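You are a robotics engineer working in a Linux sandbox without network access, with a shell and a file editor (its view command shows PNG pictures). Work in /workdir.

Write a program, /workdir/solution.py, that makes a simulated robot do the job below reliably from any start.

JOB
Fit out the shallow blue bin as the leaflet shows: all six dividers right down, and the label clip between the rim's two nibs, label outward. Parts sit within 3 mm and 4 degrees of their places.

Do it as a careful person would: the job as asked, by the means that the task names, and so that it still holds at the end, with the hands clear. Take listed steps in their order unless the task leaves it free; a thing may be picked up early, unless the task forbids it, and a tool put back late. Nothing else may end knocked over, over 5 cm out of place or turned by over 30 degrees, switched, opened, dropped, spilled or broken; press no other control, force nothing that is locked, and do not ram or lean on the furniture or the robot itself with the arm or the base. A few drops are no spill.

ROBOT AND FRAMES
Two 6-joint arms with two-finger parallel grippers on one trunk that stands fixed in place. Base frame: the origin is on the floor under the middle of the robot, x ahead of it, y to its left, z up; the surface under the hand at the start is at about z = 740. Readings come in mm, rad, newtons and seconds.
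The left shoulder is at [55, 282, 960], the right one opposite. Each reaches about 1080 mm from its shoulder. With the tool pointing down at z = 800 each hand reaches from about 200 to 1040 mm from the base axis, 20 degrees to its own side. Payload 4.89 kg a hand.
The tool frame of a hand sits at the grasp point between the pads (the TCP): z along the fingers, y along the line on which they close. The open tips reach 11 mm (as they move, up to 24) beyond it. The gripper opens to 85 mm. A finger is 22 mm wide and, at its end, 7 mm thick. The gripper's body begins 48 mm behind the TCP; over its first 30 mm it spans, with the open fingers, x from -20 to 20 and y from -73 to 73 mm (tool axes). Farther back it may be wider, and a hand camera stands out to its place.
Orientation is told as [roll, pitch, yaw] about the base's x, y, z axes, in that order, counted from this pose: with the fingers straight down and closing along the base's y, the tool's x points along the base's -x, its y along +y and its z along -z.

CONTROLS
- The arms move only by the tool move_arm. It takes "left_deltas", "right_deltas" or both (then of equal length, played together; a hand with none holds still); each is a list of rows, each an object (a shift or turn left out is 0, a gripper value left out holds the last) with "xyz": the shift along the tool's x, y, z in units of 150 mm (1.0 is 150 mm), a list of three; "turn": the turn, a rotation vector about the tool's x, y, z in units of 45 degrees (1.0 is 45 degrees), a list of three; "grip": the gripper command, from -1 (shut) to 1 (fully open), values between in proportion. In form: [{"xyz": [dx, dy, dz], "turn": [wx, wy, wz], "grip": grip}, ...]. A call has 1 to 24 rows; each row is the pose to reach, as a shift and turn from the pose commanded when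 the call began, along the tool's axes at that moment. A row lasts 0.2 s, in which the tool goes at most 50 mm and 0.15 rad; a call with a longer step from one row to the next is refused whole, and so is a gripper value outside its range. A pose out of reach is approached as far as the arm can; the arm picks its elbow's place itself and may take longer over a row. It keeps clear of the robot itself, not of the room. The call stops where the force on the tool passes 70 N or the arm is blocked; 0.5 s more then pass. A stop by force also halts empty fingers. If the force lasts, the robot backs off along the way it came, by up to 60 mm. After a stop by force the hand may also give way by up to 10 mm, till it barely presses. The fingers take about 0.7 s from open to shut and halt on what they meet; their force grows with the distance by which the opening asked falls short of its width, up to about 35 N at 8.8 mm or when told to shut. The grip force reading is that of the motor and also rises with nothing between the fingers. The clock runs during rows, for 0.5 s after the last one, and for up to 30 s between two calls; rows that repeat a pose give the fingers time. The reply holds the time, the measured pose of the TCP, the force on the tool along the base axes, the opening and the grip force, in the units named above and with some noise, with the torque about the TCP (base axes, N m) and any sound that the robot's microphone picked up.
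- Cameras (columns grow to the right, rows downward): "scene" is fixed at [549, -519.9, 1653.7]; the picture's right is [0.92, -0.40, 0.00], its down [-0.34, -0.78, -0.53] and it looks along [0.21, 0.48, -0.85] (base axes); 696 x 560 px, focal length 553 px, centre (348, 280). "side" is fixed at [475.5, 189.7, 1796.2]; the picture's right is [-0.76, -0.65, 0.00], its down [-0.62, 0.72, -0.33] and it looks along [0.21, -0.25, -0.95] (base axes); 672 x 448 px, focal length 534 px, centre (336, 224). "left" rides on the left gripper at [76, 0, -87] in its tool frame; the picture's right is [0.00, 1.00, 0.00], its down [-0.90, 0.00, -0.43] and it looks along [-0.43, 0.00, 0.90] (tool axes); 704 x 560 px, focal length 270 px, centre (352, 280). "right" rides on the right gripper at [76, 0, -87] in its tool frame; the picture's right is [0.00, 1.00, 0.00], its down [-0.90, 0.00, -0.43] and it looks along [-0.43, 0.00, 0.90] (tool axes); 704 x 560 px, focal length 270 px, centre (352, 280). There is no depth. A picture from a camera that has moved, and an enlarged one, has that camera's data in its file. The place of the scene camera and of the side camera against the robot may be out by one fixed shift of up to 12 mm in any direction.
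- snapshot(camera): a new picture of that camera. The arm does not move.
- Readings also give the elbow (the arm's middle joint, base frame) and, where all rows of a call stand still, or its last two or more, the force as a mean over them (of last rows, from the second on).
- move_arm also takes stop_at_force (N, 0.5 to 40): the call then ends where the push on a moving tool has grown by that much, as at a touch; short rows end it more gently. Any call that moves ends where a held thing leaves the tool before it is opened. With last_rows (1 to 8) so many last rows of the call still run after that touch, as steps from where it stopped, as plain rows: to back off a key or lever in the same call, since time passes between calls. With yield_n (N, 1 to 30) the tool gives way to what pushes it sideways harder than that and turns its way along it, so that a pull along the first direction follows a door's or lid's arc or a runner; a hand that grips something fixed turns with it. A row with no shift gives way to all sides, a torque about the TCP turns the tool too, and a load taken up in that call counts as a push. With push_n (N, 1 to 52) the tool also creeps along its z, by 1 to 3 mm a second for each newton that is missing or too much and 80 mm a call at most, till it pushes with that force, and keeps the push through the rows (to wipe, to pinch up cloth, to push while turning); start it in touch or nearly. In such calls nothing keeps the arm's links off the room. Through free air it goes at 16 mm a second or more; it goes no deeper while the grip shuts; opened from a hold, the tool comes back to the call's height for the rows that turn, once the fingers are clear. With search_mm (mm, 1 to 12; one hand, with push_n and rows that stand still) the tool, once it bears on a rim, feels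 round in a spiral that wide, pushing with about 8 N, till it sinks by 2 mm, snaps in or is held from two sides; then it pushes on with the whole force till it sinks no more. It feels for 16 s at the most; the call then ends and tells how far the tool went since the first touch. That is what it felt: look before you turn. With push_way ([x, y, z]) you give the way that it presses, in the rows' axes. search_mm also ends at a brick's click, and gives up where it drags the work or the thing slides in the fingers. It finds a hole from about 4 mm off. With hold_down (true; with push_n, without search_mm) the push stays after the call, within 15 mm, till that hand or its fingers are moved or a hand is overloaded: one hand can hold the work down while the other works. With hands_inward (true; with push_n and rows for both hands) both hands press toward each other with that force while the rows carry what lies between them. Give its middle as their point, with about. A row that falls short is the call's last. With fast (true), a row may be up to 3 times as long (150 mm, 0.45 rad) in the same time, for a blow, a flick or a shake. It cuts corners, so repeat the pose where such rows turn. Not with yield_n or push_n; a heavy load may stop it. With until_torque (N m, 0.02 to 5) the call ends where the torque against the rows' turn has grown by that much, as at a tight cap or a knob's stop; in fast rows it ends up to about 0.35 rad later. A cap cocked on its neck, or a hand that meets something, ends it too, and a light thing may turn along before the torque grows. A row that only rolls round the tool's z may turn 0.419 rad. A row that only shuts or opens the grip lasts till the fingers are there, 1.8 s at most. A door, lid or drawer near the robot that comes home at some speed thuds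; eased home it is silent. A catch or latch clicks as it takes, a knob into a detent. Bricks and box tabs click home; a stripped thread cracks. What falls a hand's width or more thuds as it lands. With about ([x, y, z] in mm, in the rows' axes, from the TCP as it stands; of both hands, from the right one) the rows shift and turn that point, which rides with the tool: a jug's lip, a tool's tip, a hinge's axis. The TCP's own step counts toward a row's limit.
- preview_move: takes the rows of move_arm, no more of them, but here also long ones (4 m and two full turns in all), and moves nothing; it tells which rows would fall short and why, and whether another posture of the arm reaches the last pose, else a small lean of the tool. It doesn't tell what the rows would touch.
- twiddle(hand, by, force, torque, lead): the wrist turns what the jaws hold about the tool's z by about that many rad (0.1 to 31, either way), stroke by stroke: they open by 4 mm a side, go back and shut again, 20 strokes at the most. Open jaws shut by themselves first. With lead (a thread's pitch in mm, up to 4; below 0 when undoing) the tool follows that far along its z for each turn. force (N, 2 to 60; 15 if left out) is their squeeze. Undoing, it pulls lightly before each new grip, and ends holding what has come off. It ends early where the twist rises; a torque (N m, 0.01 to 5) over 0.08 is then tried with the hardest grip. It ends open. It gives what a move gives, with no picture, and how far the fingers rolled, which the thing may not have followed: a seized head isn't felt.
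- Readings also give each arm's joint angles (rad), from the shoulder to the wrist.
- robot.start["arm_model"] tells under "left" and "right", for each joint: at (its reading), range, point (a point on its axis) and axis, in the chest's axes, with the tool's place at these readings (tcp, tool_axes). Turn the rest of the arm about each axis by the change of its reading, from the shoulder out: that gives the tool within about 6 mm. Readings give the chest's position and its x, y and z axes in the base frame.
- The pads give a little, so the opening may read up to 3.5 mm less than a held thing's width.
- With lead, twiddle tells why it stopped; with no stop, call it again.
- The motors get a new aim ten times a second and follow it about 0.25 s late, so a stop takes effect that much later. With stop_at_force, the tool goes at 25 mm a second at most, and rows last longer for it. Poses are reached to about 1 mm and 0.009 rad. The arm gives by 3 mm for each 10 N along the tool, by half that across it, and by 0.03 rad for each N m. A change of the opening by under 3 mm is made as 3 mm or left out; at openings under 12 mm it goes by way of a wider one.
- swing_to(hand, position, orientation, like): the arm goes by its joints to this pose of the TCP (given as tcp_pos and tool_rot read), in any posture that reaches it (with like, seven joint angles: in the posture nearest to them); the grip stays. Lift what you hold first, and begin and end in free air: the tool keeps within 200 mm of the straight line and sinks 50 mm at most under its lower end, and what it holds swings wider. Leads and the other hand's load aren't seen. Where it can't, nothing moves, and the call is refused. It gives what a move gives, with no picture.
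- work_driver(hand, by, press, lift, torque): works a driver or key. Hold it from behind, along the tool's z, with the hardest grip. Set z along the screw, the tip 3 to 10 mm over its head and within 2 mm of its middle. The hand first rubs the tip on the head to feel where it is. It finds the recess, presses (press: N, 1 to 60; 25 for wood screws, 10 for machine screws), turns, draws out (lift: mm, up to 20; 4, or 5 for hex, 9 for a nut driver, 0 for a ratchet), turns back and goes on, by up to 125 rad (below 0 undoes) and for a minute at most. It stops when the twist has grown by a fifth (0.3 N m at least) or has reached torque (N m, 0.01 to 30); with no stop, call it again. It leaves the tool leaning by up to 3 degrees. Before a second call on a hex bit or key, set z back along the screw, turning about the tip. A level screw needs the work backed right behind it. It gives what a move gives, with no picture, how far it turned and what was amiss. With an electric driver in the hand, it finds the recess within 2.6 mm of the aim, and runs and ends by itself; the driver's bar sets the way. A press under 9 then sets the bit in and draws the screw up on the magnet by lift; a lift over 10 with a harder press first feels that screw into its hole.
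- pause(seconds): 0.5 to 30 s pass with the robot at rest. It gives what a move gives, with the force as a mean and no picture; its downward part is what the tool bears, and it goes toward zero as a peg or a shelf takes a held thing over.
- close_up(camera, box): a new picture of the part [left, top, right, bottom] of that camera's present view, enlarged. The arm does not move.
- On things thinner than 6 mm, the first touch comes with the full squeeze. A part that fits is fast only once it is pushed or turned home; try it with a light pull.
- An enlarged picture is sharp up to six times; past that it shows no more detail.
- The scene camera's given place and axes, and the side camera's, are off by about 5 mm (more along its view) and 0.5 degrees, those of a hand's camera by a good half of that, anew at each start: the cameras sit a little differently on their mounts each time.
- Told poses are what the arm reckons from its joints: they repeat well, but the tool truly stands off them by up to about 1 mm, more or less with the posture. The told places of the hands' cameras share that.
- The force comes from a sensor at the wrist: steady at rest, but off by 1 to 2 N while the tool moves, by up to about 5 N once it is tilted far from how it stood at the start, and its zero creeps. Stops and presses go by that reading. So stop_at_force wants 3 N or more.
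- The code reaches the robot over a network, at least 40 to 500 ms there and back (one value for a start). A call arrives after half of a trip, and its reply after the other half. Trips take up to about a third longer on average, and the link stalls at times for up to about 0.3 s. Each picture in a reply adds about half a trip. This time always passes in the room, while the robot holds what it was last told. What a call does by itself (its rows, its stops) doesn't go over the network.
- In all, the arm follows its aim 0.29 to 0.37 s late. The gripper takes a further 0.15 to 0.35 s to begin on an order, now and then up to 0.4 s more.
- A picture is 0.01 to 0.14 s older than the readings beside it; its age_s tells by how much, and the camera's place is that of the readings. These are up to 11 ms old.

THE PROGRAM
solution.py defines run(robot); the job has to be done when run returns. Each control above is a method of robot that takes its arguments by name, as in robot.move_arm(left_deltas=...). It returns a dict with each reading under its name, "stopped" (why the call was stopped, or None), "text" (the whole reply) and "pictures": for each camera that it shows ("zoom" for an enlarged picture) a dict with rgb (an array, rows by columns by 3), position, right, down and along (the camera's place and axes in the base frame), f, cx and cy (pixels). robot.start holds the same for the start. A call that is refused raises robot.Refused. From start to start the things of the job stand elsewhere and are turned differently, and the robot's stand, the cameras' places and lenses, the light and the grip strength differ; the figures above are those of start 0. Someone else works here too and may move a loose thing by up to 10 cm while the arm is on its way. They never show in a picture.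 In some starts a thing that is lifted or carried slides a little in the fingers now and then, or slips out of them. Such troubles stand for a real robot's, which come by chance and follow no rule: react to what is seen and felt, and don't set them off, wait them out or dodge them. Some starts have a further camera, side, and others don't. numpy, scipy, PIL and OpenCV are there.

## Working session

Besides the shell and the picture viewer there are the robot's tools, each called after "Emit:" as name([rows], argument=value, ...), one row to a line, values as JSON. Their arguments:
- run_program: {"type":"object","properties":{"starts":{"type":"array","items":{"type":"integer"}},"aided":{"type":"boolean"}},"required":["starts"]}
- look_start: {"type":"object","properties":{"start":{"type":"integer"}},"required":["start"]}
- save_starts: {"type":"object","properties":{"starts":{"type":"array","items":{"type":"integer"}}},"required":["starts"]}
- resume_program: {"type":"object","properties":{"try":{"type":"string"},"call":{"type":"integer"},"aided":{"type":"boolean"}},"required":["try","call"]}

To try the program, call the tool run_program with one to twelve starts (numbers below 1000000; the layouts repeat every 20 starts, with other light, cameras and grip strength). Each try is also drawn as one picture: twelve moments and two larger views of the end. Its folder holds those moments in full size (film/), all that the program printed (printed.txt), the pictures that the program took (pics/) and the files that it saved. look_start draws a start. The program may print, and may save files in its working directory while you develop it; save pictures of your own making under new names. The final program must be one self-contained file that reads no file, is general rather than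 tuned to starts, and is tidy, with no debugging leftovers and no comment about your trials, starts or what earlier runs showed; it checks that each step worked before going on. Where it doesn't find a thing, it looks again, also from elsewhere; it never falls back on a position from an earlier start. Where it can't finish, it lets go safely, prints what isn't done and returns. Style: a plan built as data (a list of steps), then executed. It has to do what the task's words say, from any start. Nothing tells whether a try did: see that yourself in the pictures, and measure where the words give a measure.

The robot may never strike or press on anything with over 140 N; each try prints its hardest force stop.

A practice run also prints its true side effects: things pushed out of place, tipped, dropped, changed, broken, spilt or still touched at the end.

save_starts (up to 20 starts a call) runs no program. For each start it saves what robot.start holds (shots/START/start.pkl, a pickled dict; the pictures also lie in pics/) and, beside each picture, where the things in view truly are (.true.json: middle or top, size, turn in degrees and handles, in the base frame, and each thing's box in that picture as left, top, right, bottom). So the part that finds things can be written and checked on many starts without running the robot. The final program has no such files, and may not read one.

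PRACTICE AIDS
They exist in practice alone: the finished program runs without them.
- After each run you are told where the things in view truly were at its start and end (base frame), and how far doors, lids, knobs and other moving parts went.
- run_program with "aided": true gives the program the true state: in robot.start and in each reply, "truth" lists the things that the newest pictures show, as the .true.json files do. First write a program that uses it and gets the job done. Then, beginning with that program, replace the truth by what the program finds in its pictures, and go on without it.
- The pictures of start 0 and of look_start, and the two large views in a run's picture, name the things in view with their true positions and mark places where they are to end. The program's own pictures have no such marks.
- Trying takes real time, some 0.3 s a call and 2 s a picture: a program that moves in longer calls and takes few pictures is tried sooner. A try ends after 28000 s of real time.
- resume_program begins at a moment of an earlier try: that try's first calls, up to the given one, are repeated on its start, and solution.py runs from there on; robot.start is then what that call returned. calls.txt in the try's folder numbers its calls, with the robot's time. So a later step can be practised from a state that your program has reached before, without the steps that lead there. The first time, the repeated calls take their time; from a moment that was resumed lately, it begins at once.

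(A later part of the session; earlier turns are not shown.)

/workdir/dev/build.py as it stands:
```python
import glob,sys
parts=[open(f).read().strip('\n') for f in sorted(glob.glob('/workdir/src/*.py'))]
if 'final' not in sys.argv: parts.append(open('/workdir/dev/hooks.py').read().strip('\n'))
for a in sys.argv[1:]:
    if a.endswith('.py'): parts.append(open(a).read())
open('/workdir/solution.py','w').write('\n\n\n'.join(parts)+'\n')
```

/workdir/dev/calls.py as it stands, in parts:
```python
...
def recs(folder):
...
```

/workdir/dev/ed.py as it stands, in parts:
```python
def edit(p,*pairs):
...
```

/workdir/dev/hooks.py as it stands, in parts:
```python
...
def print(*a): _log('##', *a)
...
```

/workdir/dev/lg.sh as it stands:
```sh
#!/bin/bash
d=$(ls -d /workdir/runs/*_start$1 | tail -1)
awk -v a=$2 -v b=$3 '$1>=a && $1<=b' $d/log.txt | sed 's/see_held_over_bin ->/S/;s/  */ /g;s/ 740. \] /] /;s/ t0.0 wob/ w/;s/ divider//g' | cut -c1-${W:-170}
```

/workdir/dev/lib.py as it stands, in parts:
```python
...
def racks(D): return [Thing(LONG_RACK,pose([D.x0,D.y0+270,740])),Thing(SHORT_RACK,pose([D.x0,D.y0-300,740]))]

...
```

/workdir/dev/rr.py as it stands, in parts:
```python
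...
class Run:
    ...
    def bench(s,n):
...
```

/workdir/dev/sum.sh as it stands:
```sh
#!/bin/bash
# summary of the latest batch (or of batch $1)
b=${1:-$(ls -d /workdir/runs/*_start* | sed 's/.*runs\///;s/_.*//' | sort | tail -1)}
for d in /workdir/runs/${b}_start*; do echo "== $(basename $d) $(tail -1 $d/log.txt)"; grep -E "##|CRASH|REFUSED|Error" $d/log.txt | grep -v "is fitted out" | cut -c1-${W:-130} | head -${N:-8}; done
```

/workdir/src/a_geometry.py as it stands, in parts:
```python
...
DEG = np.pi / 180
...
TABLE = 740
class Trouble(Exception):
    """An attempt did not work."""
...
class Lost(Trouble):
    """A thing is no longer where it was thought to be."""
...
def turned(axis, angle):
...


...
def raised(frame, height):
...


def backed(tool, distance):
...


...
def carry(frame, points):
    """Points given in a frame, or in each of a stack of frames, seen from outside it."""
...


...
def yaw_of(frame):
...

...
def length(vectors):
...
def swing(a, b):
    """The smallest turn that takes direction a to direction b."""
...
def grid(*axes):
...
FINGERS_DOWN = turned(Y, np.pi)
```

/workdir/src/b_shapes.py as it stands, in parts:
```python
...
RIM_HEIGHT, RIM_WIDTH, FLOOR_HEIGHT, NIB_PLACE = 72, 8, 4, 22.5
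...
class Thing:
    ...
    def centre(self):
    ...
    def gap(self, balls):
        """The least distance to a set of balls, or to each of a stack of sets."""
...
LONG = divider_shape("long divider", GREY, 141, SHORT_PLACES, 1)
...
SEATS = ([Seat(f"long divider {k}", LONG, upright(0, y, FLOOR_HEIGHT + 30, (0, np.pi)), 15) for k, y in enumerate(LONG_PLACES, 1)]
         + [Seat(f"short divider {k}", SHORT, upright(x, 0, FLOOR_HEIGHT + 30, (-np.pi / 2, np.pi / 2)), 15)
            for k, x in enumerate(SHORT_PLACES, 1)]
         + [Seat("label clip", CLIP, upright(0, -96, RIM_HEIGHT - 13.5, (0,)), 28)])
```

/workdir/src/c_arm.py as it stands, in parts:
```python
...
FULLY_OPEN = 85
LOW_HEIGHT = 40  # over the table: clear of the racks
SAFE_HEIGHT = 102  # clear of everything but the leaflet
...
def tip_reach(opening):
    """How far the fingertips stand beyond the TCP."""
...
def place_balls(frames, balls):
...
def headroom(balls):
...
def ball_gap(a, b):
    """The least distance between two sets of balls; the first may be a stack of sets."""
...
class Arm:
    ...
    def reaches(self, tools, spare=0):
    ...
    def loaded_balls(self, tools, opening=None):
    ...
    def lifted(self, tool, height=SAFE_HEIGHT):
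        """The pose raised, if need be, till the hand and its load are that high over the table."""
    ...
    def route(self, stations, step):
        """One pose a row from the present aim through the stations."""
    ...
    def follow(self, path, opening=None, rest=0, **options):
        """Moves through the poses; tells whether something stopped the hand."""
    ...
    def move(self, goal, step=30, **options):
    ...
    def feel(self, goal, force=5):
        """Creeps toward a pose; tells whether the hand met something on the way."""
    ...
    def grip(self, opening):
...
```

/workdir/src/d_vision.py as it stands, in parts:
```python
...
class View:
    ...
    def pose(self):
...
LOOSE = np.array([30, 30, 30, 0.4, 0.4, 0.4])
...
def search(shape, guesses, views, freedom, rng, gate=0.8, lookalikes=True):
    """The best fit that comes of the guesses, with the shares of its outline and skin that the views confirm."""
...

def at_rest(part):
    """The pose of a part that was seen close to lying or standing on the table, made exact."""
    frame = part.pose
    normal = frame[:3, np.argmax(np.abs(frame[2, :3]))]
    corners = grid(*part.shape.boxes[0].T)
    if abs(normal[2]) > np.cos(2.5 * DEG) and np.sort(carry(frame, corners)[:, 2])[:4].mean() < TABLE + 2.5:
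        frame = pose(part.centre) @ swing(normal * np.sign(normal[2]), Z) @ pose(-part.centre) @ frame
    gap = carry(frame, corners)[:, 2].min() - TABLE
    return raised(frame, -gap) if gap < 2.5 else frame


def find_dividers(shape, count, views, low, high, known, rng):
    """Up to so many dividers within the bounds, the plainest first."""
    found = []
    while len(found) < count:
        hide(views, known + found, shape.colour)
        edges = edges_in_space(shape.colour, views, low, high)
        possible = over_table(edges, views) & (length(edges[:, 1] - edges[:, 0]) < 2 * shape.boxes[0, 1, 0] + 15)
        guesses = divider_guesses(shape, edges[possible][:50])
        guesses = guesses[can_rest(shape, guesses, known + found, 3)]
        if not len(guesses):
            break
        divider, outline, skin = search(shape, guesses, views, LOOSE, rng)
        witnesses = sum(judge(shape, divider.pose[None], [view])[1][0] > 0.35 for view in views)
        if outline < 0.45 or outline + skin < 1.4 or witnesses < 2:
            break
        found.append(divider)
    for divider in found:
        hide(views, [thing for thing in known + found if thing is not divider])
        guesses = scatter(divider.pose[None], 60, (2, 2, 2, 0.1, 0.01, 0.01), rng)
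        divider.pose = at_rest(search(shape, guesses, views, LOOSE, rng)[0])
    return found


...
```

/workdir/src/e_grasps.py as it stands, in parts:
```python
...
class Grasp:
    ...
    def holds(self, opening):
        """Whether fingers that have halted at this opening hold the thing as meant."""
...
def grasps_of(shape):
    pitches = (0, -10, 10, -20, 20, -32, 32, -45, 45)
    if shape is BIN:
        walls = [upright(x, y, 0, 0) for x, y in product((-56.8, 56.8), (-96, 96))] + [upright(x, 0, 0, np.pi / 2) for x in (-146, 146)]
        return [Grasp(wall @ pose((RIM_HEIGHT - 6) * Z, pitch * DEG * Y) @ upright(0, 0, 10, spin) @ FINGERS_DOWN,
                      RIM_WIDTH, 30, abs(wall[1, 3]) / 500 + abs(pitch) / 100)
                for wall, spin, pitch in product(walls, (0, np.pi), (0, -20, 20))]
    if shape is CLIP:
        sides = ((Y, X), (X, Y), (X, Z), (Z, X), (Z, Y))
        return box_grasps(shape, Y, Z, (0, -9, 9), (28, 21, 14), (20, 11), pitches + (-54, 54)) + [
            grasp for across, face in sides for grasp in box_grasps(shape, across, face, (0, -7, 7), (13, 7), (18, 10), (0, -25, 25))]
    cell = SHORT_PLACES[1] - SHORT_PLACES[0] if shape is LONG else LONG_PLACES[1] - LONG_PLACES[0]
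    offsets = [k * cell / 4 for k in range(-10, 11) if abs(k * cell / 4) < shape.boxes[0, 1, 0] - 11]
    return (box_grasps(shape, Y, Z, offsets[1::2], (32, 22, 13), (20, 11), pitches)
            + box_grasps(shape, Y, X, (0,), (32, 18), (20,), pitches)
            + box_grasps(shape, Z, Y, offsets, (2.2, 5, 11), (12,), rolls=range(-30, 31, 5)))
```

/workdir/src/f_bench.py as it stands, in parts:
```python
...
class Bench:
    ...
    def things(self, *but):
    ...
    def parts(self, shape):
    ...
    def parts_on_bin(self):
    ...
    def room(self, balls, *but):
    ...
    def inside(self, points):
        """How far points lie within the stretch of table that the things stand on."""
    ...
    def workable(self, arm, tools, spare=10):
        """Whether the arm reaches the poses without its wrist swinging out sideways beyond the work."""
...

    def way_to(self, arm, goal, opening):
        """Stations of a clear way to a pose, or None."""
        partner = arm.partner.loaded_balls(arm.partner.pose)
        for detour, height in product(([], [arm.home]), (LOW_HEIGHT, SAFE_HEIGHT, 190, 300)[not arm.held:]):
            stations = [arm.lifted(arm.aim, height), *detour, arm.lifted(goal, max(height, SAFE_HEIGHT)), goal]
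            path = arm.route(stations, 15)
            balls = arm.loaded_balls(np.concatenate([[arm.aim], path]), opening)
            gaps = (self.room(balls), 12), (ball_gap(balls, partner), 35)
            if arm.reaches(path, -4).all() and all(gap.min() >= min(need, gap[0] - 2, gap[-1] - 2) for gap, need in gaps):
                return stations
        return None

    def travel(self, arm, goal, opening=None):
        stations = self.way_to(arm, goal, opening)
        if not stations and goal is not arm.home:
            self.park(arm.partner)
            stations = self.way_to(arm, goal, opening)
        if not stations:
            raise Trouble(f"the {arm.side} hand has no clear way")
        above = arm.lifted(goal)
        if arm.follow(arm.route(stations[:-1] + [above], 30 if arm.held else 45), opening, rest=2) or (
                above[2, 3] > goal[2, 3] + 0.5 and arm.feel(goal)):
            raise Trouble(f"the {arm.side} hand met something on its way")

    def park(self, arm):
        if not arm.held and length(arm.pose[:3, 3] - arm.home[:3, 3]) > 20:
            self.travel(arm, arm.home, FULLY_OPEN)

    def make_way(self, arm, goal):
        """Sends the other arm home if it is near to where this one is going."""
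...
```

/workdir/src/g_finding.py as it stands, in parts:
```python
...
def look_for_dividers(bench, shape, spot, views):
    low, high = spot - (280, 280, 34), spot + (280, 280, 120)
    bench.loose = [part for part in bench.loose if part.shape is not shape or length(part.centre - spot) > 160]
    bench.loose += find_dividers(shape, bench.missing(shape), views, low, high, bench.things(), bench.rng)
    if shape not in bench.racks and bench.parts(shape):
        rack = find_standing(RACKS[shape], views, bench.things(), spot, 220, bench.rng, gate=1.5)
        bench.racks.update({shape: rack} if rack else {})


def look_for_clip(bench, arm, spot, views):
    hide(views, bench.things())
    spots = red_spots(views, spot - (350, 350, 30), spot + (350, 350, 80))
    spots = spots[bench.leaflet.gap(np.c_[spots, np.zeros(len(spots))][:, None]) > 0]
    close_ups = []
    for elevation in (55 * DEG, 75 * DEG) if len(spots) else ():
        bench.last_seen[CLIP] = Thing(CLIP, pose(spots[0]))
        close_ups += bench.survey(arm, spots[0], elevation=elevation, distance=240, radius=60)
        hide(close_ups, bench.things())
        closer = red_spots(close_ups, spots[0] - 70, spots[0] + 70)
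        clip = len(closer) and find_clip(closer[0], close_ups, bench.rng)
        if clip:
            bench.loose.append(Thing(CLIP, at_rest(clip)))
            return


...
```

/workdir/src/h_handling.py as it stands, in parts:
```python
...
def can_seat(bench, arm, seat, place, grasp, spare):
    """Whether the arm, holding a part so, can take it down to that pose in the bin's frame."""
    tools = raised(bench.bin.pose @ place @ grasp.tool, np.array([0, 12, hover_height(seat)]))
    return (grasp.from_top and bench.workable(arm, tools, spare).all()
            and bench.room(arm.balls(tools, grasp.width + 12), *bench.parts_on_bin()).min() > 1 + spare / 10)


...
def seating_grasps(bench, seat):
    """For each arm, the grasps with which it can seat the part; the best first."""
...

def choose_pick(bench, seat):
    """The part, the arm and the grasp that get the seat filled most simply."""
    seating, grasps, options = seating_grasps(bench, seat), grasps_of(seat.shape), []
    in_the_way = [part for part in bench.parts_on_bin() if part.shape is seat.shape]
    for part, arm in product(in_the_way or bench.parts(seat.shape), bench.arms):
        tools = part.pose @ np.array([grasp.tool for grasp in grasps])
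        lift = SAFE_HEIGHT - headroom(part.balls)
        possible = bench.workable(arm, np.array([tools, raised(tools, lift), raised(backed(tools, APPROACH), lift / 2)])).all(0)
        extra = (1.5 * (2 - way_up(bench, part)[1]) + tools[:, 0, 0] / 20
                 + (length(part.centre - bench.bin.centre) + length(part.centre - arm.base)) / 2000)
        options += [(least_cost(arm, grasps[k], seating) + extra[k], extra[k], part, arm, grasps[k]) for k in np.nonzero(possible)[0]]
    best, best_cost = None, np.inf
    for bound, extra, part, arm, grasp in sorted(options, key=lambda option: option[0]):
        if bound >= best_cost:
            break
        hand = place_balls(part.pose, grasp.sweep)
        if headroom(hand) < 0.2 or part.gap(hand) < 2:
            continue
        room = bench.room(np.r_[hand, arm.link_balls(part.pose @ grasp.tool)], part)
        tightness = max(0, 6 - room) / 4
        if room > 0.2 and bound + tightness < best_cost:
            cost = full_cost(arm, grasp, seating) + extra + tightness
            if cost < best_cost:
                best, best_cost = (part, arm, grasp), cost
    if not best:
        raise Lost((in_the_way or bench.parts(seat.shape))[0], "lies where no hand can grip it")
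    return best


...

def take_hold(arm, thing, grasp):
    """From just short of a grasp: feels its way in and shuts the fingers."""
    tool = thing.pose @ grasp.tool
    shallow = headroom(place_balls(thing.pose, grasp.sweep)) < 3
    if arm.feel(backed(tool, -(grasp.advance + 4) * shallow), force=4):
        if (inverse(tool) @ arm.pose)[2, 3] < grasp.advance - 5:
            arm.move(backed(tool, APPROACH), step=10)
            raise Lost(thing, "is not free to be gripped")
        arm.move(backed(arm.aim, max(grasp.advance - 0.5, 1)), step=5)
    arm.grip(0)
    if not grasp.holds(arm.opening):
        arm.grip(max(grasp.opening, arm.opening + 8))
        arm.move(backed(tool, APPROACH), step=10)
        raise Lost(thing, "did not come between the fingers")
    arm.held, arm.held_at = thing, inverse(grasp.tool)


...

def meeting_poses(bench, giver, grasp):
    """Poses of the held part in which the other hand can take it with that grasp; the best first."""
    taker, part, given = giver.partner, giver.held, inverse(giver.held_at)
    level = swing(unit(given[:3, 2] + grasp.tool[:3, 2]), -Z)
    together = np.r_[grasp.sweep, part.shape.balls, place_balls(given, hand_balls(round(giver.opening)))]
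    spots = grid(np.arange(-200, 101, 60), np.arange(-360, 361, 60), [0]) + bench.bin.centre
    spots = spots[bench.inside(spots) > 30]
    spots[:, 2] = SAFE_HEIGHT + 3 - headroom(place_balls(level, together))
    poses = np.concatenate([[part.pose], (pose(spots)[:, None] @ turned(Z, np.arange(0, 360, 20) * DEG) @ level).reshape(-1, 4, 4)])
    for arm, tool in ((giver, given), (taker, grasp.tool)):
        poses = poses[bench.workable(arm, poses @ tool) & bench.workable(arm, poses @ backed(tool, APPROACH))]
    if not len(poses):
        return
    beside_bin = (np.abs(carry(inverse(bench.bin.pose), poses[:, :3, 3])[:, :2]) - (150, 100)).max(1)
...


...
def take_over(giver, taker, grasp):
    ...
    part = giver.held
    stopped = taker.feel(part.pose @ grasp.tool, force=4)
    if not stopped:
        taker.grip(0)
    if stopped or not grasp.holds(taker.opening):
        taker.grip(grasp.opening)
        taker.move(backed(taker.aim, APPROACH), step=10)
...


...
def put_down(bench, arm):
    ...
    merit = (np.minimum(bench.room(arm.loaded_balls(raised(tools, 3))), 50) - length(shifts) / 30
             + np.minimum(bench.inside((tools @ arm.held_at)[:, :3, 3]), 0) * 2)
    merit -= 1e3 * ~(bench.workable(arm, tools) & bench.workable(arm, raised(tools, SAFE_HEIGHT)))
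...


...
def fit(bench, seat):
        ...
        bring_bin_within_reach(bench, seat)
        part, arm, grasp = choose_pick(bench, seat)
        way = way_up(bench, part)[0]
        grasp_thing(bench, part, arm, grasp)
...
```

```bash
cd /workdir && grep -n "w5[0-9]\|w60" runs/*/log.txt | grep -v choose_hand | sed 's/  */ /g' | cut -c6-170 | head -20; ls runs | tr '\n' ' '; cat dev/hooks.py
```

```text
010_start44/log.txt:131:397 pick (short[ 861.8 -256.1 761. ] y0.8 t91.6, right, G([-30.7 9.1 0. ] z[0.0, -1.0, 0.0] w60 o72 c0.69))
010_start44/log.txt:166:543 pick (short[ 861.7 -258.1 761.1] y2.1 t91.5, right, G([-30.7 9.1 0. ] z[0.0, -1.0, 0.0] w60 o72 c0.69))
010_start46/log.txt:27: 68 pick (long[927.6 286.3 741.5] y18.1 t90.0, left, G([-127.8 17.9 0. ] z[0.0, -1.0, 0.0] w60 o72 c2.33))
010_start47/log.txt:35: 83 pick (long[743.1 219.5 741.5] y11.5 t90.0, left, G([113.6 17.9 0. ] z[0.0, -1.0, 0.0] w60 o72 c2.17))
010_start50/log.txt:87:198 pick (short[ 770.1 -182.3 758.5] y-174.4 t99.6, left, G([30.7 9.1 0. ] z[-0.0, -1.0, 0.0] w60 o72 c0.69))
012_start51/log.txt:65:154 grasp_thing (long[795.6 394.7 762.4] y156.7 t88.8, left, G([ 0. -9.1 0. ] z[-0.0, 1.0, 0.0] w60 o72 c0.35))
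013_start103/log.txt:72:178 grasp_thing (short[ 826.7 -313.9 763. ] y169.6 t89.9, right, G([0. 9.1 0. ] z[-0.0, -1.0, 0.0] w60 o72 c0.35))
013_start106/log.txt:26: 72 grasp_thing (long[928.2 286.3 743. ] y-161.8 t87.5, left, G([127.8 -17.9 0. ] z[-0.0, 1.0, 0.0] w60 o72 c2.33))
013_start106/log.txt:37: 94 grasp_thing (long[929.3 285.2 743.1] y-160.9 t87.4, left, G([127.8 -17.9 0. ] z[-0.0, 1.0, 0.0] w60 o72 c2.33))
002_start26 004_start0 005_start0 006_start14 006_start18 006_start5 006_start7 006_start8 006_start9 007_start6 007_start7 008_start0 008_start1 008_start11 008_start12 008_start13 008_start15 008_start16 008_start19 008_start2 008_start3 008_start4 008_start6 009_start48 009_start49 010_start40 010_start41 010_start42 010_start43 010_start44 010_start45 010_start46 010_start47 010_start49 010_start50 011_start49 012_start51 012_start52 012_start53 012_start54 012_start55 012_start56 012_start57 012_start58 012_start59 012_start62 012_start65 013_start100 013_start101 013_start102 013_start103 013_start104 013_start105 013_start106 013_start107 013_start108 013_start109 013_start110 013_start111 # ---- development hooks (not part of the final program)
import pickle as _pk, time as _tm, traceback as _tb, resource as _rs, builtins as _bi
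np.set_printoptions(precision=1, suppress=True, linewidth=220)
cv2.setNumThreads(1)
_S = dict(n=0, t=0, depth=0, log=None, bench=None)
def _log(*a):
    _bi.print('%3d' % _S['n'], ' ' * _S['depth'] + ' '.join(str(x) for x in a), file=_S['log'], flush=True)
def print(*a): _log('##', *a)
def _d(x):
    if isinstance(x, Thing): return x.shape.name.split()[0] + _d(x.pose)
    if isinstance(x, Grasp): return f'G({x.tool[:3,3]} z{x.tool[:3,2].round(2).tolist()} w{x.width:.0f} o{x.opening} c{x.cost:.2f})'
    if isinstance(x, np.ndarray) and x.shape == (4, 4): return f'{x[:3,3]} y{yaw_of(x)/DEG:.1f} t{np.arccos(np.clip(x[2,2],-1,1))/DEG:.1f}'
    if isinstance(x, np.ndarray): return str(x) if x.size < 7 else f'<{len(x)}>'
    if isinstance(x, (list, tuple)): return '(' + ', '.join(filter(None, map(_d, x))) + ')'
    if isinstance(x, Arm): return x.side
    if isinstance(x, (Shape, Seat)): return x.name
    if isinstance(x, (float, np.floating)): return '%.2f' % x
    if isinstance(x, (int, str, bool, np.bool_, type(None))): return str(x)
    return ''
def _wrap(name, before=None, after=None):
    f = globals()[name]
    def g(*a, **k):
        if before: _log(name, before(*a))
        _S['depth'] += 1
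        try: r = f(*a, **k)
        finally: _S['depth'] -= 1
        if after: _log(name, '->', after(r, *a))
        return r
    globals()[name] = g
def _inhand(arm): return f'{arm.held_at[:3,3]} p{np.arcsin(arm.held_at[2,0])/DEG:.1f} r{np.arcsin(arm.held_at[1,2])/DEG:.1f}'
for _n in ('fit', 'find_parts', 'grasp_thing', 'hand_over', 'put_down', 'line_up', 'calibrate', 'check_bin', 'nudge'):
    if _n in globals(): _wrap(_n, lambda *a: _d(a))
_search = search
def search(*a, **k):
    r = _search(*a, **k); _S['last'] = r; _S.setdefault('q', []).append('%.2f/%.2f' % r[1:]); return r
def _q():
    q = _S.get('q', []); _S['q'] = []; return ' '.join(q)
for _n in ('find_dividers', 'find_standing', 'find_clip', 'choose_handover'): _wrap(_n, None, lambda r, *a: _d(r) + ' ' + _q())
_wrap('release', lambda a: f'{_d(a.held)}')
_wrap('has_pivoted', None, lambda r, b, a, v: f'{r} rel {_d(inverse(b.bin.pose) @ a.held.pose)} ' + _q())
_wrap('slide_bin', None, lambda r, b, g: f'{r} of {len(g)} shift {_d(b.bin_shift)}')
_wrap('take_hold', None, lambda r, arm, t, g: f'opening {arm.opening} off {(inverse(t.pose @ g.tool) @ arm.pose)[:3,3]} F {arm.force}')
_wrap('see_held_over_bin', None, lambda r, b, arm, v: _inhand(arm) + f' rel {_d(inverse(b.bin.pose) @ arm.held.pose)} bin {_d(b.bin.pose)} wob {np.array([length(x.wobble[:3,3]) for x in v])} ' + _q())
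_wrap('face_nibs', None, lambda r, b, v: _d(b.bin) + str([b.cameras[k].correction[:3, 3] for k in ('left', 'right')]) + f' wob {np.array([length(x.wobble[:3,3]) for x in v])}')
def _state():
    b = _S['bench']; t = lambda x: x and (x.shape.name, x.pose)
    return dict(bin=t(b.bin), leaflet=t(b.leaflet), racks={k.name: t(v) for k, v in b.racks.items()}, loose=[t(x) for x in b.loose],
                filled=[x.name for x in b.filled], shift=b.bin_shift, last={k.name: t(v) for k, v in b.last_seen.items()},
                arms={a.side: (a.pose, a.opening, t(a.held), a.held_at) for a in b.arms},
                cams={k: (c.correction, np.median(c.wood, 0)) for k, c in b.cameras.items()})
class _Spy:
    def __init__(s, robot, rec): s.r, s.rec, s.start, s.Refused = robot, rec, robot.start, robot.Refused
    def __getattr__(s, name):
        def call(**k):
            try: r = getattr(s.r, name)(**k)
            except s.Refused as e:
                _log('REFUSED', name, e)
                if s.rec: _pk.dump((name, k, str(e)), s.rec)
                raise
            _S['n'] += 1
            if s.rec:
                q = dict(r); q['pictures'] = {c: {a: b for a, b in p.items() if a != 'rgb'} for c, p in r.get('pictures', {}).items()}
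                _pk.dump((name, k, q, _state()), s.rec); s.rec.flush()
            if name == 'move_arm':
                side = 'left' if 'left_deltas' in k else 'right'
                odd = [l for l in r['text'].split('\n') if any(w in l for w in ('short', 'sound', 'clear', 'reach'))]
                if r['stopped'] or 'push_n' in k or odd: _log('>', side, np.array(r[side + '_tcp_pos']), 'F', np.array(r[side + '_wrist_force']), 'push' * ('push_n' in k), str(r['stopped'] or '').split(': ')[-1][:28], *[o[:140] for o in odd])
            return r
        return call
_run, _Bench = run, Bench
def Bench(robot):
    _S['bench'] = _Bench(robot); return _S['bench']
def run(robot, replay=False):
    _S['log'] = None if replay else open('log.txt', 'w'); rec = None if replay else open('rec.pkl', 'wb')
    if rec: _pk.dump(robot.start, rec)
    try: _run(_Spy(robot, rec))
    except Exception:
        if replay: raise
        _log('CRASH', _tb.format_exc())
    _log('cpu %.0f s, %.0f MB' % (_tm.process_time(), _rs.getrusage(0).ru_maxrss / 1024))
```

```bash
cd /workdir && python dev/calls.py 46 71 76 | cut -c1-150;  python dev/calls.py 47 86 91 | cut -c1-150; python - <<'E'
import sys; sys.path.insert(0,'dev')
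from calls import recs
R=recs('/workdir/runs/013_start106')
print(R[76][2]['text'][:400]); print(R[78][2]['text'][:400])
E
```

```text
71 snapshot left
72 left 11 [ 0.7  0.2 52.6] {'stop_at_force': 4} -> [806.5 247.1 755.7] F [ 0.5 -0.3  1.5] T [5. 8. 1.] o 72.8 STOP
73 left 1 [ 0.   0.  -2.9] {} -> [806.4 247.  758.7] F [-0.1 -0.4  0.2] T [ 6. -1.  0.] o 72.8 
74 left 3 [ 0. -0.  0.] {} -> [806.7 246.7 759. ] F [ 2.  -1.   1.8] T [ 8. 20.  2.] o 60.0 
75 left 4 [ -0.1   0.1 -30. ] {} -> [806.2 246.6 787.9] F [ 0.  -0.8 -1.4] T [10.  5. -2.] o 60.0 
76 right 19 [ 182.4  493.  -227.5] {} -> [ 450.6 -440.2 1020.1] F [0.3 0.  0.1] T [ 1.  5. -1.] o 85.3 
86 snapshot left
87 left 11 [ 0.5 -0.2 52.3] {'stop_at_force': 4} -> [854.9 242.1 755.9] F [-1.3  0.1  1.6] T [ -2. -21.   2.] o 71.9 STOP
88 left 1 [ 0.   0.  -2.9] {} -> [854.9 242.4 758.8] F [-1.3 -0.1 -0.2] T [  4. -20.  -2.] o 71.9 
89 left 3 [0. 0. 0.] {} -> [854.9 242.2 759.5] F [-0.1  0.3  2.7] T [-1.  7. -6.] o 60.1 
90 left 4 [ -0.1  -0.  -30. ] {} -> [854.5 242.1 789.1] F [-0.8  0.1 -0.8] T [  1. -18.  -1.] o 60.1 
91 left 14 [ -9.6  44.1 -93.8] {} -> [855.9 287.3 883.2] F [-1.4 -1.2  1.1] T [ 26. -30.   2.] o 60.1 
t: 148.7
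left_tcp_pos: [807.0, 246.4, 757.4]
left_tool_rot: [-0.04, 0.0, 0.318]
left_wrist_force: [-0.8, 0.0, 0.3]
left_wrist_torque: [-0.02, -0.12, 0.01]
left_opening: 72.2
left_finger_force: 0.1
left_joint angles: [0.04, 0.894, 0.0, 1.299, 2.206, 1.532, 0.358]
left_elbow: [390.9, 399.9, 1225.9]
right_tcp_pos: [850.4, -44.3, 1028.0]
right_tool_rot: [0.003, -0.665, 1.476]
right_wrist_force: [-0.1,
t: 151.1
left_tcp_pos: [808.1, 246.2, 766.4]
left_tool_rot: [-0.04, -0.009, 0.32]
left_wrist_force: [0.5, -2.0, 4.7]
left_mean force: [-1.27, -0.4, 1.26]
left_wrist_torque: [0.2, -0.02, 0.0]
left_opening: 31.1
left_finger_force: 0.0
left_joint angles: [0.042, 0.881, 0.0, 1.299, 2.203, 1.536, 0.361]
left_elbow: [387.1, 399.0, 1229.9]
right_tcp_pos: [850.3, -44.4, 1028.1]
right_tool_rot: [0.003, -0.
```

```bash
cd /workdir && cat > dev/e1.py <<'E'
from ed import edit
edit('d_vision.py',
 (('def at_rest(part):','def find_dividers'),'''def at_rest(part, others):
    """A part's pose, made exact where it was seen to lie or stand about level on the table or on a thing's floor."""
    normal = part.pose[:3, np.argmax(np.abs(part.pose[2, :3]))]
    level = pose(part.centre) @ swing(normal * np.sign(normal[2]), Z) @ pose(-part.centre) @ part.pose
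    on_floor = any(other.gap(np.array([[*part.centre[:2], TABLE + 3.5, 0]])) < 0 for other in others)
    drop = headroom(place_balls(level, part.shape.balls)) - FLOOR_HEIGHT * on_floor
    settled = Thing(part.shape, raised(level, -drop))
    if abs(normal[2]) > np.cos(6 * DEG) and drop < 3 and (on_floor or all(other.gap(settled.balls) > -3 for other in others)):
        return settled.pose
    return raised(part.pose, max(0, -headroom(part.balls)))


'''),
 ('divider.pose = at_rest(search(shape, guesses, views, LOOSE, rng)[0])','divider.pose = search(shape, guesses, views, LOOSE, rng)[0].pose'))
edit('g_finding.py',
 ('''        bench.racks.update({shape: rack} if rack else {})
''','''        bench.racks.update({shape: rack} if rack else {})
    for part in bench.parts(shape):
        part.pose = at_rest(part, bench.things(part))
'''),
 ('at_rest(clip)','at_rest(clip, bench.things())'))
edit('e_grasps.py',('(32, 22, 13), (20, 11)','(32, 27, 20, 13), (20, 11)'))
edit('f_bench.py',
 (('    def way_to(','        above = arm.lifted(goal)'),'''    def way_to(self, arm, goal, opening, sidesteps=0):
        """Stations of a clear way to a pose, or None; so many first steps at random may be tried."""
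        partner = arm.partner.loaded_balls(arm.partner.pose)
        openers = [[]] + [[pose(self.rng.normal(0, 2 * k, 3)) @ backed(arm.aim, 70)] for k in range(sidesteps)]
        for opener, detour, height in product(openers, ([], [arm.home]), (LOW_HEIGHT, SAFE_HEIGHT, 190, 300)[not arm.held:]):
            stations = [*opener, arm.lifted([arm.aim, *opener][-1], height), *detour, arm.lifted(goal, max(height, SAFE_HEIGHT)), goal]
            path = arm.route(stations, 15)
            if arm.reaches(path, -4).all():
                balls = arm.loaded_balls(np.concatenate([[arm.aim], path]), opening)
                gaps = (self.room(balls), 12), (ball_gap(balls, partner), 35)
                if all(gap.min() >= min(need, gap[0] - 2, gap[-1] - 2) for gap, need in gaps):
                    return stations
        return None

    def travel(self, arm, goal, opening=None):
        stations = self.way_to(arm, goal, opening)
        if not stations and goal is not arm.home:
            self.park(arm.partner)
        stations = stations or self.way_to(arm, goal, opening, sidesteps=50)
        if not stations:
            raise Trouble(f"the {arm.side} hand has no clear way")
'''),
 ('self.travel(arm, arm.home, FULLY_OPEN)','self.travel(arm, arm.home)'))
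edit('h_handling.py',
 ('.min() > 1 + spare / 10)','.min() > spare / 2 - 0.5)'),
 ('''    if not best:
        raise Lost((in_the_way or bench.parts(seat.shape))[0], "lies where no hand can grip it")
    return best
''','''    return best
'''),
 ('''    in_the_way = [part for part in bench.parts_on_bin() if part.shape is seat.shape]
    for part, arm in product(in_the_way or bench.parts(seat.shape), bench.arms):''','''    for part, arm in product(parts, bench.arms):'''),
 ('''def choose_pick(bench, seat):
    """The part, the arm and the grasp that get the seat filled most simply."""''','''def choose_pick(bench, seat, parts):
    """The part, the arm and the grasp that get the seat filled most simply, or None."""'''),
 ('''def take_hold(arm, thing, grasp):''','''def shut_on(arm, grasp):
    """Shuts the fingers, at first no farther than the grasp needs; tells whether they hold the thing."""
    for opening in sorted({max(0, grasp.width - 9), 0}, reverse=True):
        arm.grip(opening)
        if not grasp.holds(arm.opening):
            return False
    return True


def take_hold(arm, thing, grasp):'''),
 ('''    arm.grip(0)
    if not grasp.holds(arm.opening):
''','''    if not shut_on(arm, grasp):
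'''),
 ('''    stopped = taker.feel(part.pose @ grasp.tool, force=4)
    if not stopped:
        taker.grip(0)
    if stopped or not grasp.holds(taker.opening):
''','''    if taker.feel(part.pose @ grasp.tool, force=4) or not shut_on(taker, grasp):
'''),
 ('''def meeting_poses(''','''def drag_clear(bench, part):
    """Draws a part, under the shut fingertips, to where there is more room to grip it."""
    half = part.shape.boxes[0, 1]
    height = (half / np.maximum(np.abs(part.pose[2, :3]), 1e-3)).min() + tip_reach(0)
    touches = carry(raised(part.pose, height), np.outer((0, -0.4, 0.4), half * X))
    touches = (pose(touches)[:, None] @ turned(Z, yaw_of(part.pose) + np.arange(8) * np.pi / 4) @ FINGERS_DOWN).reshape(-1, 4, 4)
    shifts = grid(np.arange(-160, 161, 20), np.arange(-160, 161, 20), [0])
    ends = part.centre + shifts
    merits = (np.minimum(bench.room(np.c_[ends, np.zeros(len(ends))][:, None], part), 100) - length(shifts) / 8
              + 2 * np.minimum(bench.inside(ends), 0) - 1e3 * ~shifts.any(1))
    for shift in shifts[np.argsort(-merits)]:
        steps = pose(np.outer(np.linspace(0, 1, int(length(shift) / 10) + 2), shift))
        rooms = bench.room(place_balls(steps @ part.pose, part.shape.balls), part)
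        for touch, arm in product(touches, bench.arms) if rooms.min() > min(rooms[0] - 1, 2) else ():
            tools = steps @ touch
            if (bench.workable(arm, np.r_[tools, raised(tools, SAFE_HEIGHT)]).all()
                    and bench.room(arm.balls(tools, 0), part).min() > 3):
                bench.make_way(arm, tools[0])
                bench.make_way(arm, tools[-1])
                bench.travel(arm, raised(touch, 20), 0)
                arm.feel(raised(touch, -6), force=4)
                arm.follow(steps @ arm.aim, push_n=5)
                arm.move(raised(arm.aim, 30), step=10)
                return


def meeting_poses('''),
 ('''             + np.minimum(bench.inside((tools @ arm.held_at)[:, :3, 3]), 0) * 2)''','''             + np.minimum(bench.inside((tools @ arm.held_at)[:, :3, 3]), 120) / 2)'''),
 ('''        part, arm, grasp = choose_pick(bench, seat)
''','''        parts = [part for part in bench.parts_on_bin() if part.shape is seat.shape] or bench.parts(seat.shape)
        choice = choose_pick(bench, seat, parts)
        if not choice:
            drag_clear(bench, parts[0])
            raise Lost(parts[0], "lay where no hand could grip it")
        part, arm, grasp = choice
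'''))
E
cd dev && python e1.py && cat > v5.py <<'E'
from rr import *
import rr
for name,n in ((101,188),(103,196)):
    r=Run(name); b=r.bench(n); arm=b.arms[1]; t=time.time()
    w=b.way_to(arm,arm.home,None,50); print(name,w and [x[:3,3].round() for x in w],time.time()-t)
for name in range(100,112):
    r=Run(name); b=r.bench(len(r.R)-1); out=[]; b.loose=[]
    for k,seat in enumerate(SEATS):
        b.filled=SEATS[:k]; s=seating_grasps(b,seat); out.append('/'.join(f'{v[0].cost:.2f}' if v else '-' for v in s.values()))
    print(name,*out)
E
python v5.py; cd ..; for a in "100 65" "100 178" "102 145" "108 85" "109 168"; do set -- $a; dev/lg.sh $1 $(($2-8)) $(($2-1)) | cut -c1-150 | tail -3; done
```

```text
101 [array([ 850., -187., 1018.]), array([ 850., -187., 1018.]), array([ 450., -440., 1020.]), array([ 450., -440., 1020.])] 0.09368062019348145
103 [array([ 761., -325.,  953.]), array([ 450., -440., 1020.]), array([ 450., -440., 1020.])] 0.0250091552734375
100 -0.03/-0.03 -0.03/-0.03 -0.03/0.01 -0.03/-0.03 -0.03/-0.03 -0.03/-0.03 -0.02/0.14
101 -0.03/0.01 -0.03/0.37 -0.03/0.01 -0.03/0.01 -0.03/0.15 -/0.45 -0.02/-0.02
102 -0.03/0.37 0.01/- -0.03/0.01 -0.03/0.15 0.15/0.15 -/0.45 -0.02/-0.02
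103 -0.03/-0.03 -0.03/0.13 -0.03/-0.03 -0.03/-0.03 0.83/0.01 -/0.15 -0.02/-0.02
104 0.01/0.69 0.01/0.37 -/- 0.45/- -0.03/0.93 -0.03/0.15 -0.02/-
105 -0.03/-0.03 -0.03/-0.03 -0.03/-0.03 -0.03/-0.03 -0.03/-0.03 -0.03/-0.03 -0.02/-0.02
106 -0.03/0.13 0.01/0.13 0.15/- 0.01/- -0.03/- -0.03/-0.03 -0.02/0.14
107 -0.03/-0.03 -0.03/-0.03 -0.03/-0.03 -0.03/-0.03 -0.03/-0.03 -0.03/-0.03 -0.02/-0.02
108 -0.03/-0.03 -0.03/-0.03 -0.03/-0.03 -0.03/-0.03 -0.03/-0.03 -0.03/-0.03 -0.02/-0.02
109 -0.03/-0.03 -0.03/-0.03 -0.03/-0.03 -0.03/-0.03 -0.03/-0.03 -0.03/-0.03 -0.02/-0.02
110 -0.03/1.01 -0.03/-0.03 0.15/-0.03 -0.03/-0.03 -0.03/-0.03 -0.03/-0.03 0.02/-
111 -0.03/- -0.03/- 0.01/0.15 -0.03/0.15 -0.03/0.15 -0.03/0.15 0.02/-
 59 S [-0.2 0. 21.9] p0.3 r-0.1 rel [ -0.3 -30.4 131.6] y-0.1 t0.3 bin [764.9 68.7] y166.8 w [0.4 0.2] 0.96/1.00 0.90/1.00
 62 > left [771. 98.4 860.1] F [-0.2 -0.1 -1.2] the force on the tool change
 64 has_pivoted -> False rel [ 0.7 -30.2 98.2] y0.4 t0.4 0.97/1.00
172 S [ 1.9 -0.3 16.8] p-0.0 r0.1 rel [ 84.5 1.6 109.3] y90.2 t0.8 bin [765.3 69.3] y166.7 w [0.9 1. ] 0.80/0.83 0.70/0.95
175 > right [682.8 91.3 857.5] F [ 0.6 0.3 -1. ] the force on the tool change
177 has_pivoted -> False rel [ 85.6 0.2 100.7] y89.8 t0.2 0.82/0.82
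139 S [ 3.3 0.4 21.1] p-20.4 r0.3 rel [ 27.3 -0.9 133.8] y-90.0 t0.3 bin [880.5 66.] y-44.5 w [0.4 1.1] 0.97/0.95 0.89/1.00
142 > right [898.4 42.7 857.1] F [0.6 0.3 0.1] the force on the tool change
144 has_pivoted -> True rel [29.2 0.7 96.2] y-89.9 t0.3 0.96/0.87
 79 S [-1. -0.1 22.2] p9.8 r-0.1 rel [ -1.2 30.8 132.7] y-179.7 t0.1 bin [642.4 -40.4] y-27.2 w [0.4 0.4] 0.96/0.96 0.95/1.00
 82 > left [659.3 -14.1 861.8] F [ 0.8 -0.4 -1.4] the force on the tool change
 84 has_pivoted -> False rel [-0. 31.2 99.8] y179.9 t0.1 0.94/0.98
162 S [ 0.1 -0.3 16.6] p-0.1 r0.1 rel [ 85.2 0.4 110.9] y-89.7 t0.2 bin [708.3 64.8] y-17.7 w [0.7 0.4] 0.98/0.83 0.88/1.00
165 > right [789.3 38.7 857.2] F [1.2 0.8 0.1] the force on the tool change
167 has_pivoted -> False rel [ 84.8 -0.5 100.6] y-90.2 t0.1 0.98/0.82
```

```bash
cd /workdir && sed -i "s/'check_bin', 'nudge')/'check_bin', 'drag_clear')/" dev/hooks.py && python dev/build.py && cat >> solution.py <<'E'
_cp=choose_pick; _done=set()
def choose_pick(bench, seat, parts):
    if seat.name in ('long divider 2','label clip') and seat.name not in _done:
        _done.add(seat.name); return None
    return _cp(bench, seat, parts)
E
```

```text
(no output)
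```

Emit:
run_program(starts=[106,110])

```text
start 106: the program ran to its end; ended at 639 s after 298 calls; force stops 0; side effects: none; picture: runs/014_start106/film.png
truly, at the start (base frame, mm): shallow kitting bin middle [873.0, 84.0, 778.0], turned -143.0 degrees; long divider middle [860.0, 398.0, 774.0], turned 0.0 degrees; long divider middle [928.0, 286.0, 741.0], turned 18.0 degrees; short divider middle [860.0, -125.0, 774.0], turned 0.0 degrees; short divider middle [860.0, -175.0, 774.0], turned 0.0 degrees; short divider middle [860.0, -225.0, 774.0], turned 0.0 degrees; short divider middle [860.0, -275.0, 774.0], turned 0.0 degrees; label clip middle [827.0, 485.0, 756.0], turned -81.0 degrees
truly, at the end (base frame, mm): shallow kitting bin middle [879.0, 134.0, 778.0], turned -143.0 degrees; long divider middle [860.0, 159.0, 774.0], turned 37.0 degrees; long divider middle [897.0, 109.0, 774.0], turned 37.0 degrees; short divider middle [947.0, 186.0, 774.0], turned -53.0 degrees; short divider middle [901.0, 151.0, 774.0], turned 127.0 degrees; short divider middle [856.0, 117.0, 774.0], turned -53.0 degrees; short divider middle [811.0, 82.0, 774.0], turned 127.0 degrees; label clip middle [821.0, 211.0, 799.0], turned -143.0 degrees

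start 110: the program ran to its end; ended at 527 s after 247 calls; force stops 0; side effects: none; picture: runs/014_start110/film.png
truly, at the start (base frame, mm): shallow kitting bin middle [808.0, 21.0, 778.0], turned 115.0 degrees; long divider middle [760.0, 298.0, 774.0], turned 0.0 degrees; long divider middle [773.0, 219.0, 770.0], turned 0.0 degrees; short divider middle [760.0, -225.0, 774.0], turned 0.0 degrees; short divider middle [760.0, -275.0, 774.0], turned 0.0 degrees; short divider middle [760.0, -325.0, 774.0], turned 0.0 degrees; short divider middle [760.0, -375.0, 774.0], turned 0.0 degrees; label clip middle [732.0, 364.0, 756.0], turned -145.0 degrees
truly, at the end (base frame, mm): shallow kitting bin middle [809.0, 21.0, 778.0], turned 115.0 degrees; long divider middle [837.0, 33.0, 774.0], turned -65.0 degrees; long divider middle [781.0, 7.0, 774.0], turned -65.0 degrees; short divider middle [846.0, -56.0, 774.0], turned 25.0 degrees; short divider middle [821.0, -6.0, 774.0], turned 25.0 degrees; short divider middle [798.0, 46.0, 774.0], turned 25.0 degrees; short divider middle [773.0, 98.0, 774.0], turned 25.0 degrees; label clip middle [896.0, 61.0, 799.0], turned 115.0 degrees
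```

```bash
cd /workdir && dev/sum.sh; for s in 106 110; do sed 's/  */ /g' runs/014_start$s/log.txt | grep -A7 "drag_clear" | cut -c1-150 | grep -v "find_parts\| fit (" ; done
```

```text
== 014_start106 298 cpu 50 s, 304 MB
 73 ## fit long divider 2: the long divider lay where no hand could grip it
204 ## fit short divider 4: the short divider cannot be seated as it is held
215 ## fit short divider 4: the short divider did not enter its place
239 ## fit label clip: the label clip lay where no hand could grip it
== 014_start110 247 cpu 42 s, 301 MB
 77 ## fit long divider 2: the long divider lay where no hand could grip it
204 ## fit label clip: the label clip lay where no hand could grip it
 68 drag_clear (long[928.7 285.2 741.5] y-161.8 t90.0)
 71 > left [928.5 285. 767.2] F [-0.4 -0.8 0.7] the force on the tool change
 72 > left [928.5 285. 767.1] F [-2.8 -0.3 6.1] push 
 73 ## fit long divider 2: the long divider lay where no hand could grip it
 81 find_dividers -> (long[928.6 285.5 742.4] y18.3 t90.7) 0.87/1.00 0.76/1.00 0.75/1.00
 81 slide_bin -> False of 0 shift [0. 0. 0.] y0.0 t0.0
 81 grasp_thing (long[928.6 285.5 741.5] y18.3 t90.0, left, G([-127.8 17.9 0. ] z[0.0, -1.0, 0.0] w60 o72 c2.33))
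--
234 drag_clear (label[826.9 484.7 756.5] y-80.8 t0.0)
237 > left [827.1 484.5 797.2] F [-0.8 -0.3 2.6] the force on the tool change
238 > left [827. 504.4 797. ] F [-1.4 -2.5 5.4] push 
239 ## fit label clip: the label clip lay where no hand could grip it
254 find_clip -> label[828.4 501.6 756.7] y-80.1 t0.5 0.85/0.89
254 slide_bin -> False of 0 shift [ 59.7 -45.8 1.4] y47.9 t0.7
254 grasp_thing (label[828.4 501.6 756.5] y-80.1 t0.0, left, G([ 0. 0. 12.7] z[0.0, 0.0, -1.0] w17 o37 c-0.02))
 72 drag_clear (long[772.6 218.1 770. ] y0.4 t0.0)
 75 > left [772.9 218.4 824.2] F [0.4 0.4 1.9] the force on the tool change
 76 > left [632.8 198.6 818.1] F [0.3 0.9 0.2] push 
 77 ## fit long divider 2: the long divider lay where no hand could grip it
 84 find_dividers -> (long[657.9 197. 761.6] y1.4 t48.4) 0.79/1.00 0.80/1.00 0.78/1.00
 84 slide_bin -> False of 0 shift [0. 0. 0.] y0.0 t0.0
 84 grasp_thing (long[657.9 197. 761.6] y1.4 t48.4, left, G([-30.5 0. 22.1] z[0.17, 0.0, -0.98] w3 o23 c0.32))
--
199 drag_clear (label[731.4 363.6 756.5] y-145.3 t0.0)
202 > left [731.9 363.2 797. ] F [0.1 0.5 1.8] the force on the tool change
203 > left [751.3 383.1 797. ] F [-1.4 -0.5 5.4] push 
204 ## fit label clip: the label clip lay where no hand could grip it
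218 find_clip -> label[746.1 377.1 755.1] y-145.6 t0.4 0.90/0.86
218 slide_bin -> False of 0 shift [0. 0. 0.] y0.0 t0.0
218 grasp_thing (label[746.1 377.1 756.5] y-145.6 t0.0, left, G([ 2.1 0. 12.6] z[-0.17, 0.0, -0.98] w17 o37 c0.02))
```

```bash
cd /workdir && dev/lg.sh 106 190 232 | cut -c1-170; sed 's/  */ /g' runs/014_start106/log.txt | grep "bin\[\|slide_bin -> True" | cut -c1-140; cd dev; cat > v6.py <<'E'
from rr import *
r=Run(106); b=r.bench(68); part=b.parts(LONG)[0]; print(b.things())
shifts = grid(np.arange(-160, 161, 20), np.arange(-160, 161, 20), [0])
for shift in shifts:
    steps = pose(np.outer(np.linspace(0, 1, int(length(shift) / 10) + 2), shift))
    rooms = b.room(place_balls(steps @ part.pose, part.shape.balls), part)
    if rooms.min() > min(rooms[0] - 1, 2): print(shift,rooms.min().round(1))
print([(t.shape.name,t.gap(part.balls).round(1)) for t in b.things(part)])
E
python v6.py
```

```text
190 > right [798.3 54.6 796.1] F [ 0.8 -1.2 0.6] the force on the tool change
191 > right [798.4 54.7 796. ] F [-2.8 -3.1 13.6] push 
192 release short[797.2 55. 775. ] y174.4 t0.2
194 slide_bin -> False of 0 shift [ 59.7 -45.8 1.4] y47.9 t0.7
194 grasp_thing (short[ 860.3 -275.6 774. ] y179.8 t0.0, right, G([ 0. 0. 22.2] z[-0.0, 0.0, -1.0] w3 o23 c-0.03))
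199 take_hold -> opening 3.0 off [0.1 0.6 0.6] F [ 0.2 -0.9 0.2]
200 line_up (right, short 4, [85.2 0. 34. ] y-90.0 t0.0)
204 find_standing -> bin[798.5 144.3] y-96.1 t0.0 0.58/0.70 0.99/0.84
204 S [ 4.5 -0.2 49.4] p7.6 r0.1 rel [148.9 4. 105.7] y-88.9 t7.4 bin [798.9 146.6] y-96.1 w [1.5 0.9] 0.92/1.00
204 ## fit short 4: the short cannot be seated as it is held
204 line_up (right, short 4, [85.2 0. 34. ] y90.0 t0.0)
210 S [ 5.4 0. 50.8] p8.4 r0.1 rel [ 83.5 1.2 130.6] y89.7 t0.8 bin [798.3 144.6] y-96.1 w [0.4 0.9] 0.94/0.85 0.74/0.90
214 has_pivoted -> True rel [85.8 0.3 87.6] y89.6 t0.3 0.90/0.82
215 ## fit short 4: the short did not enter its place
215 line_up (right, short 4, [85.2 0. 34. ] y90.0 t0.0)
219 S [-4.6 0.2 57.3] p24.9 r-0.3 rel [ 85.2 -9.6 124.7] y90.2 t16.6 bin [798.5 144.8] y-96.1 w [0.8 0.8] 0.89/0.86 0.85/0.96
224 S [-4.4 0.1 57. ] p24.4 r0.1 rel [ 85.3 0.2 111.1] y89.8 t0.4 bin [798.4 145.3] y-96.0 w [0.7 0.5] 0.94/0.89 0.79/0.88
229 has_pivoted -> False rel [84.7 0.8 87.5] y89.9 t0.1 0.91/0.92
230 > right [770.4 62.5 828. ] F [-0.7 -1.9 0.5] the force on the tool change
231 > right [770.2 62.6 828. ] F [-3.5 -4.4 14.9] push 
232 release short[790. 60.2 774.3] y-6.2 t0.2
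 4 find_standing -> bin[877.8 85.3 740. ] y37.7 t0.0 0.73/0.99
 18 find_standing -> bin[873.1 83.4 740. ] y37.3 t0.0 0.78/1.00
 18 face_nibs -> bin[873.1 83.2 740. ] y-142.7 t0.0[array([-2.1, -0.1, 2.6]), array([ 1.5, 0.9, -2.4])] wob [0.5 0.5 0.2 0.1 0.1 0.2]
116 grasp_thing (bin[872.8 82.9 740. ] y-142.8 t0.0, left, G([146. 0. 76.] z[0.0, 0.0, -1.0] w8 o30 c0.00))
123 release bin[797.5 83.3 740. ] y-94.9 t0.0
131 slide_bin -> True of 211 shift [ 59.7 -45.8 1.4] y47.9 t0.7
204 find_standing -> bin[798.5 144.3 740. ] y-96.1 t0.0 0.58/0.70 0.99/0.84
275 grasp_thing (bin[798.1 143.9 740. ] y-96.2 t0.0, left, G([146. 0. 76.] z[0.0, 0.0, -1.0] w8 o30 c0.00))
282 release bin[880. 132.4 740. ] y-143.7 t0.0
291 slide_bin -> True of 125 shift [ 0. 11.4 1.2] y0.5 t0.4
[bin [873.7  83.2 740. ] yaw -142.8 tilt 0.0, leaflet [1130.7  126.7  740. ] yaw 11.2 tilt 0.0, short dividers' rack [ 862.3 -198.8  740. ] yaw 179.9 tilt 0.0, long dividers' rack [860.6 368.7 740. ] yaw -0.2 tilt 0.0, short divider [ 860.6 -175.2  774. ] yaw 179.9 tilt 0.0, short divider [ 860.4 -225.5  774. ] yaw 179.9 tilt 0.0, short divider [ 860.5 -124.9  774. ] yaw 179.9 tilt 0.0, short divider [ 860.3 -275.6  774. ] yaw 179.8 tilt 0.0, long divider [928.7 285.2 741.5] yaw -161.8 tilt 90.0, label clip [826.9 484.7 756.5] yaw -80.8 tilt 0.0, long divider [855.1 107.6 774. ] yaw -142.8 tilt 0.0]
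[0. 0. 0.] 3.1
[('bin', np.float64(3.1)), ('leaflet', np.float64(17.8)), ("short dividers' rack", np.float64(319.9)), ("long dividers' rack", np.float64(3.7)), ('short divider', np.float64(386.7)), ('short divider', np.float64(437.0)), ('short divider', np.float64(336.5)), ('short divider', np.float64(487.0)), ('label clip', np.float64(170.3)), ('long divider', np.float64(68.6))]
```

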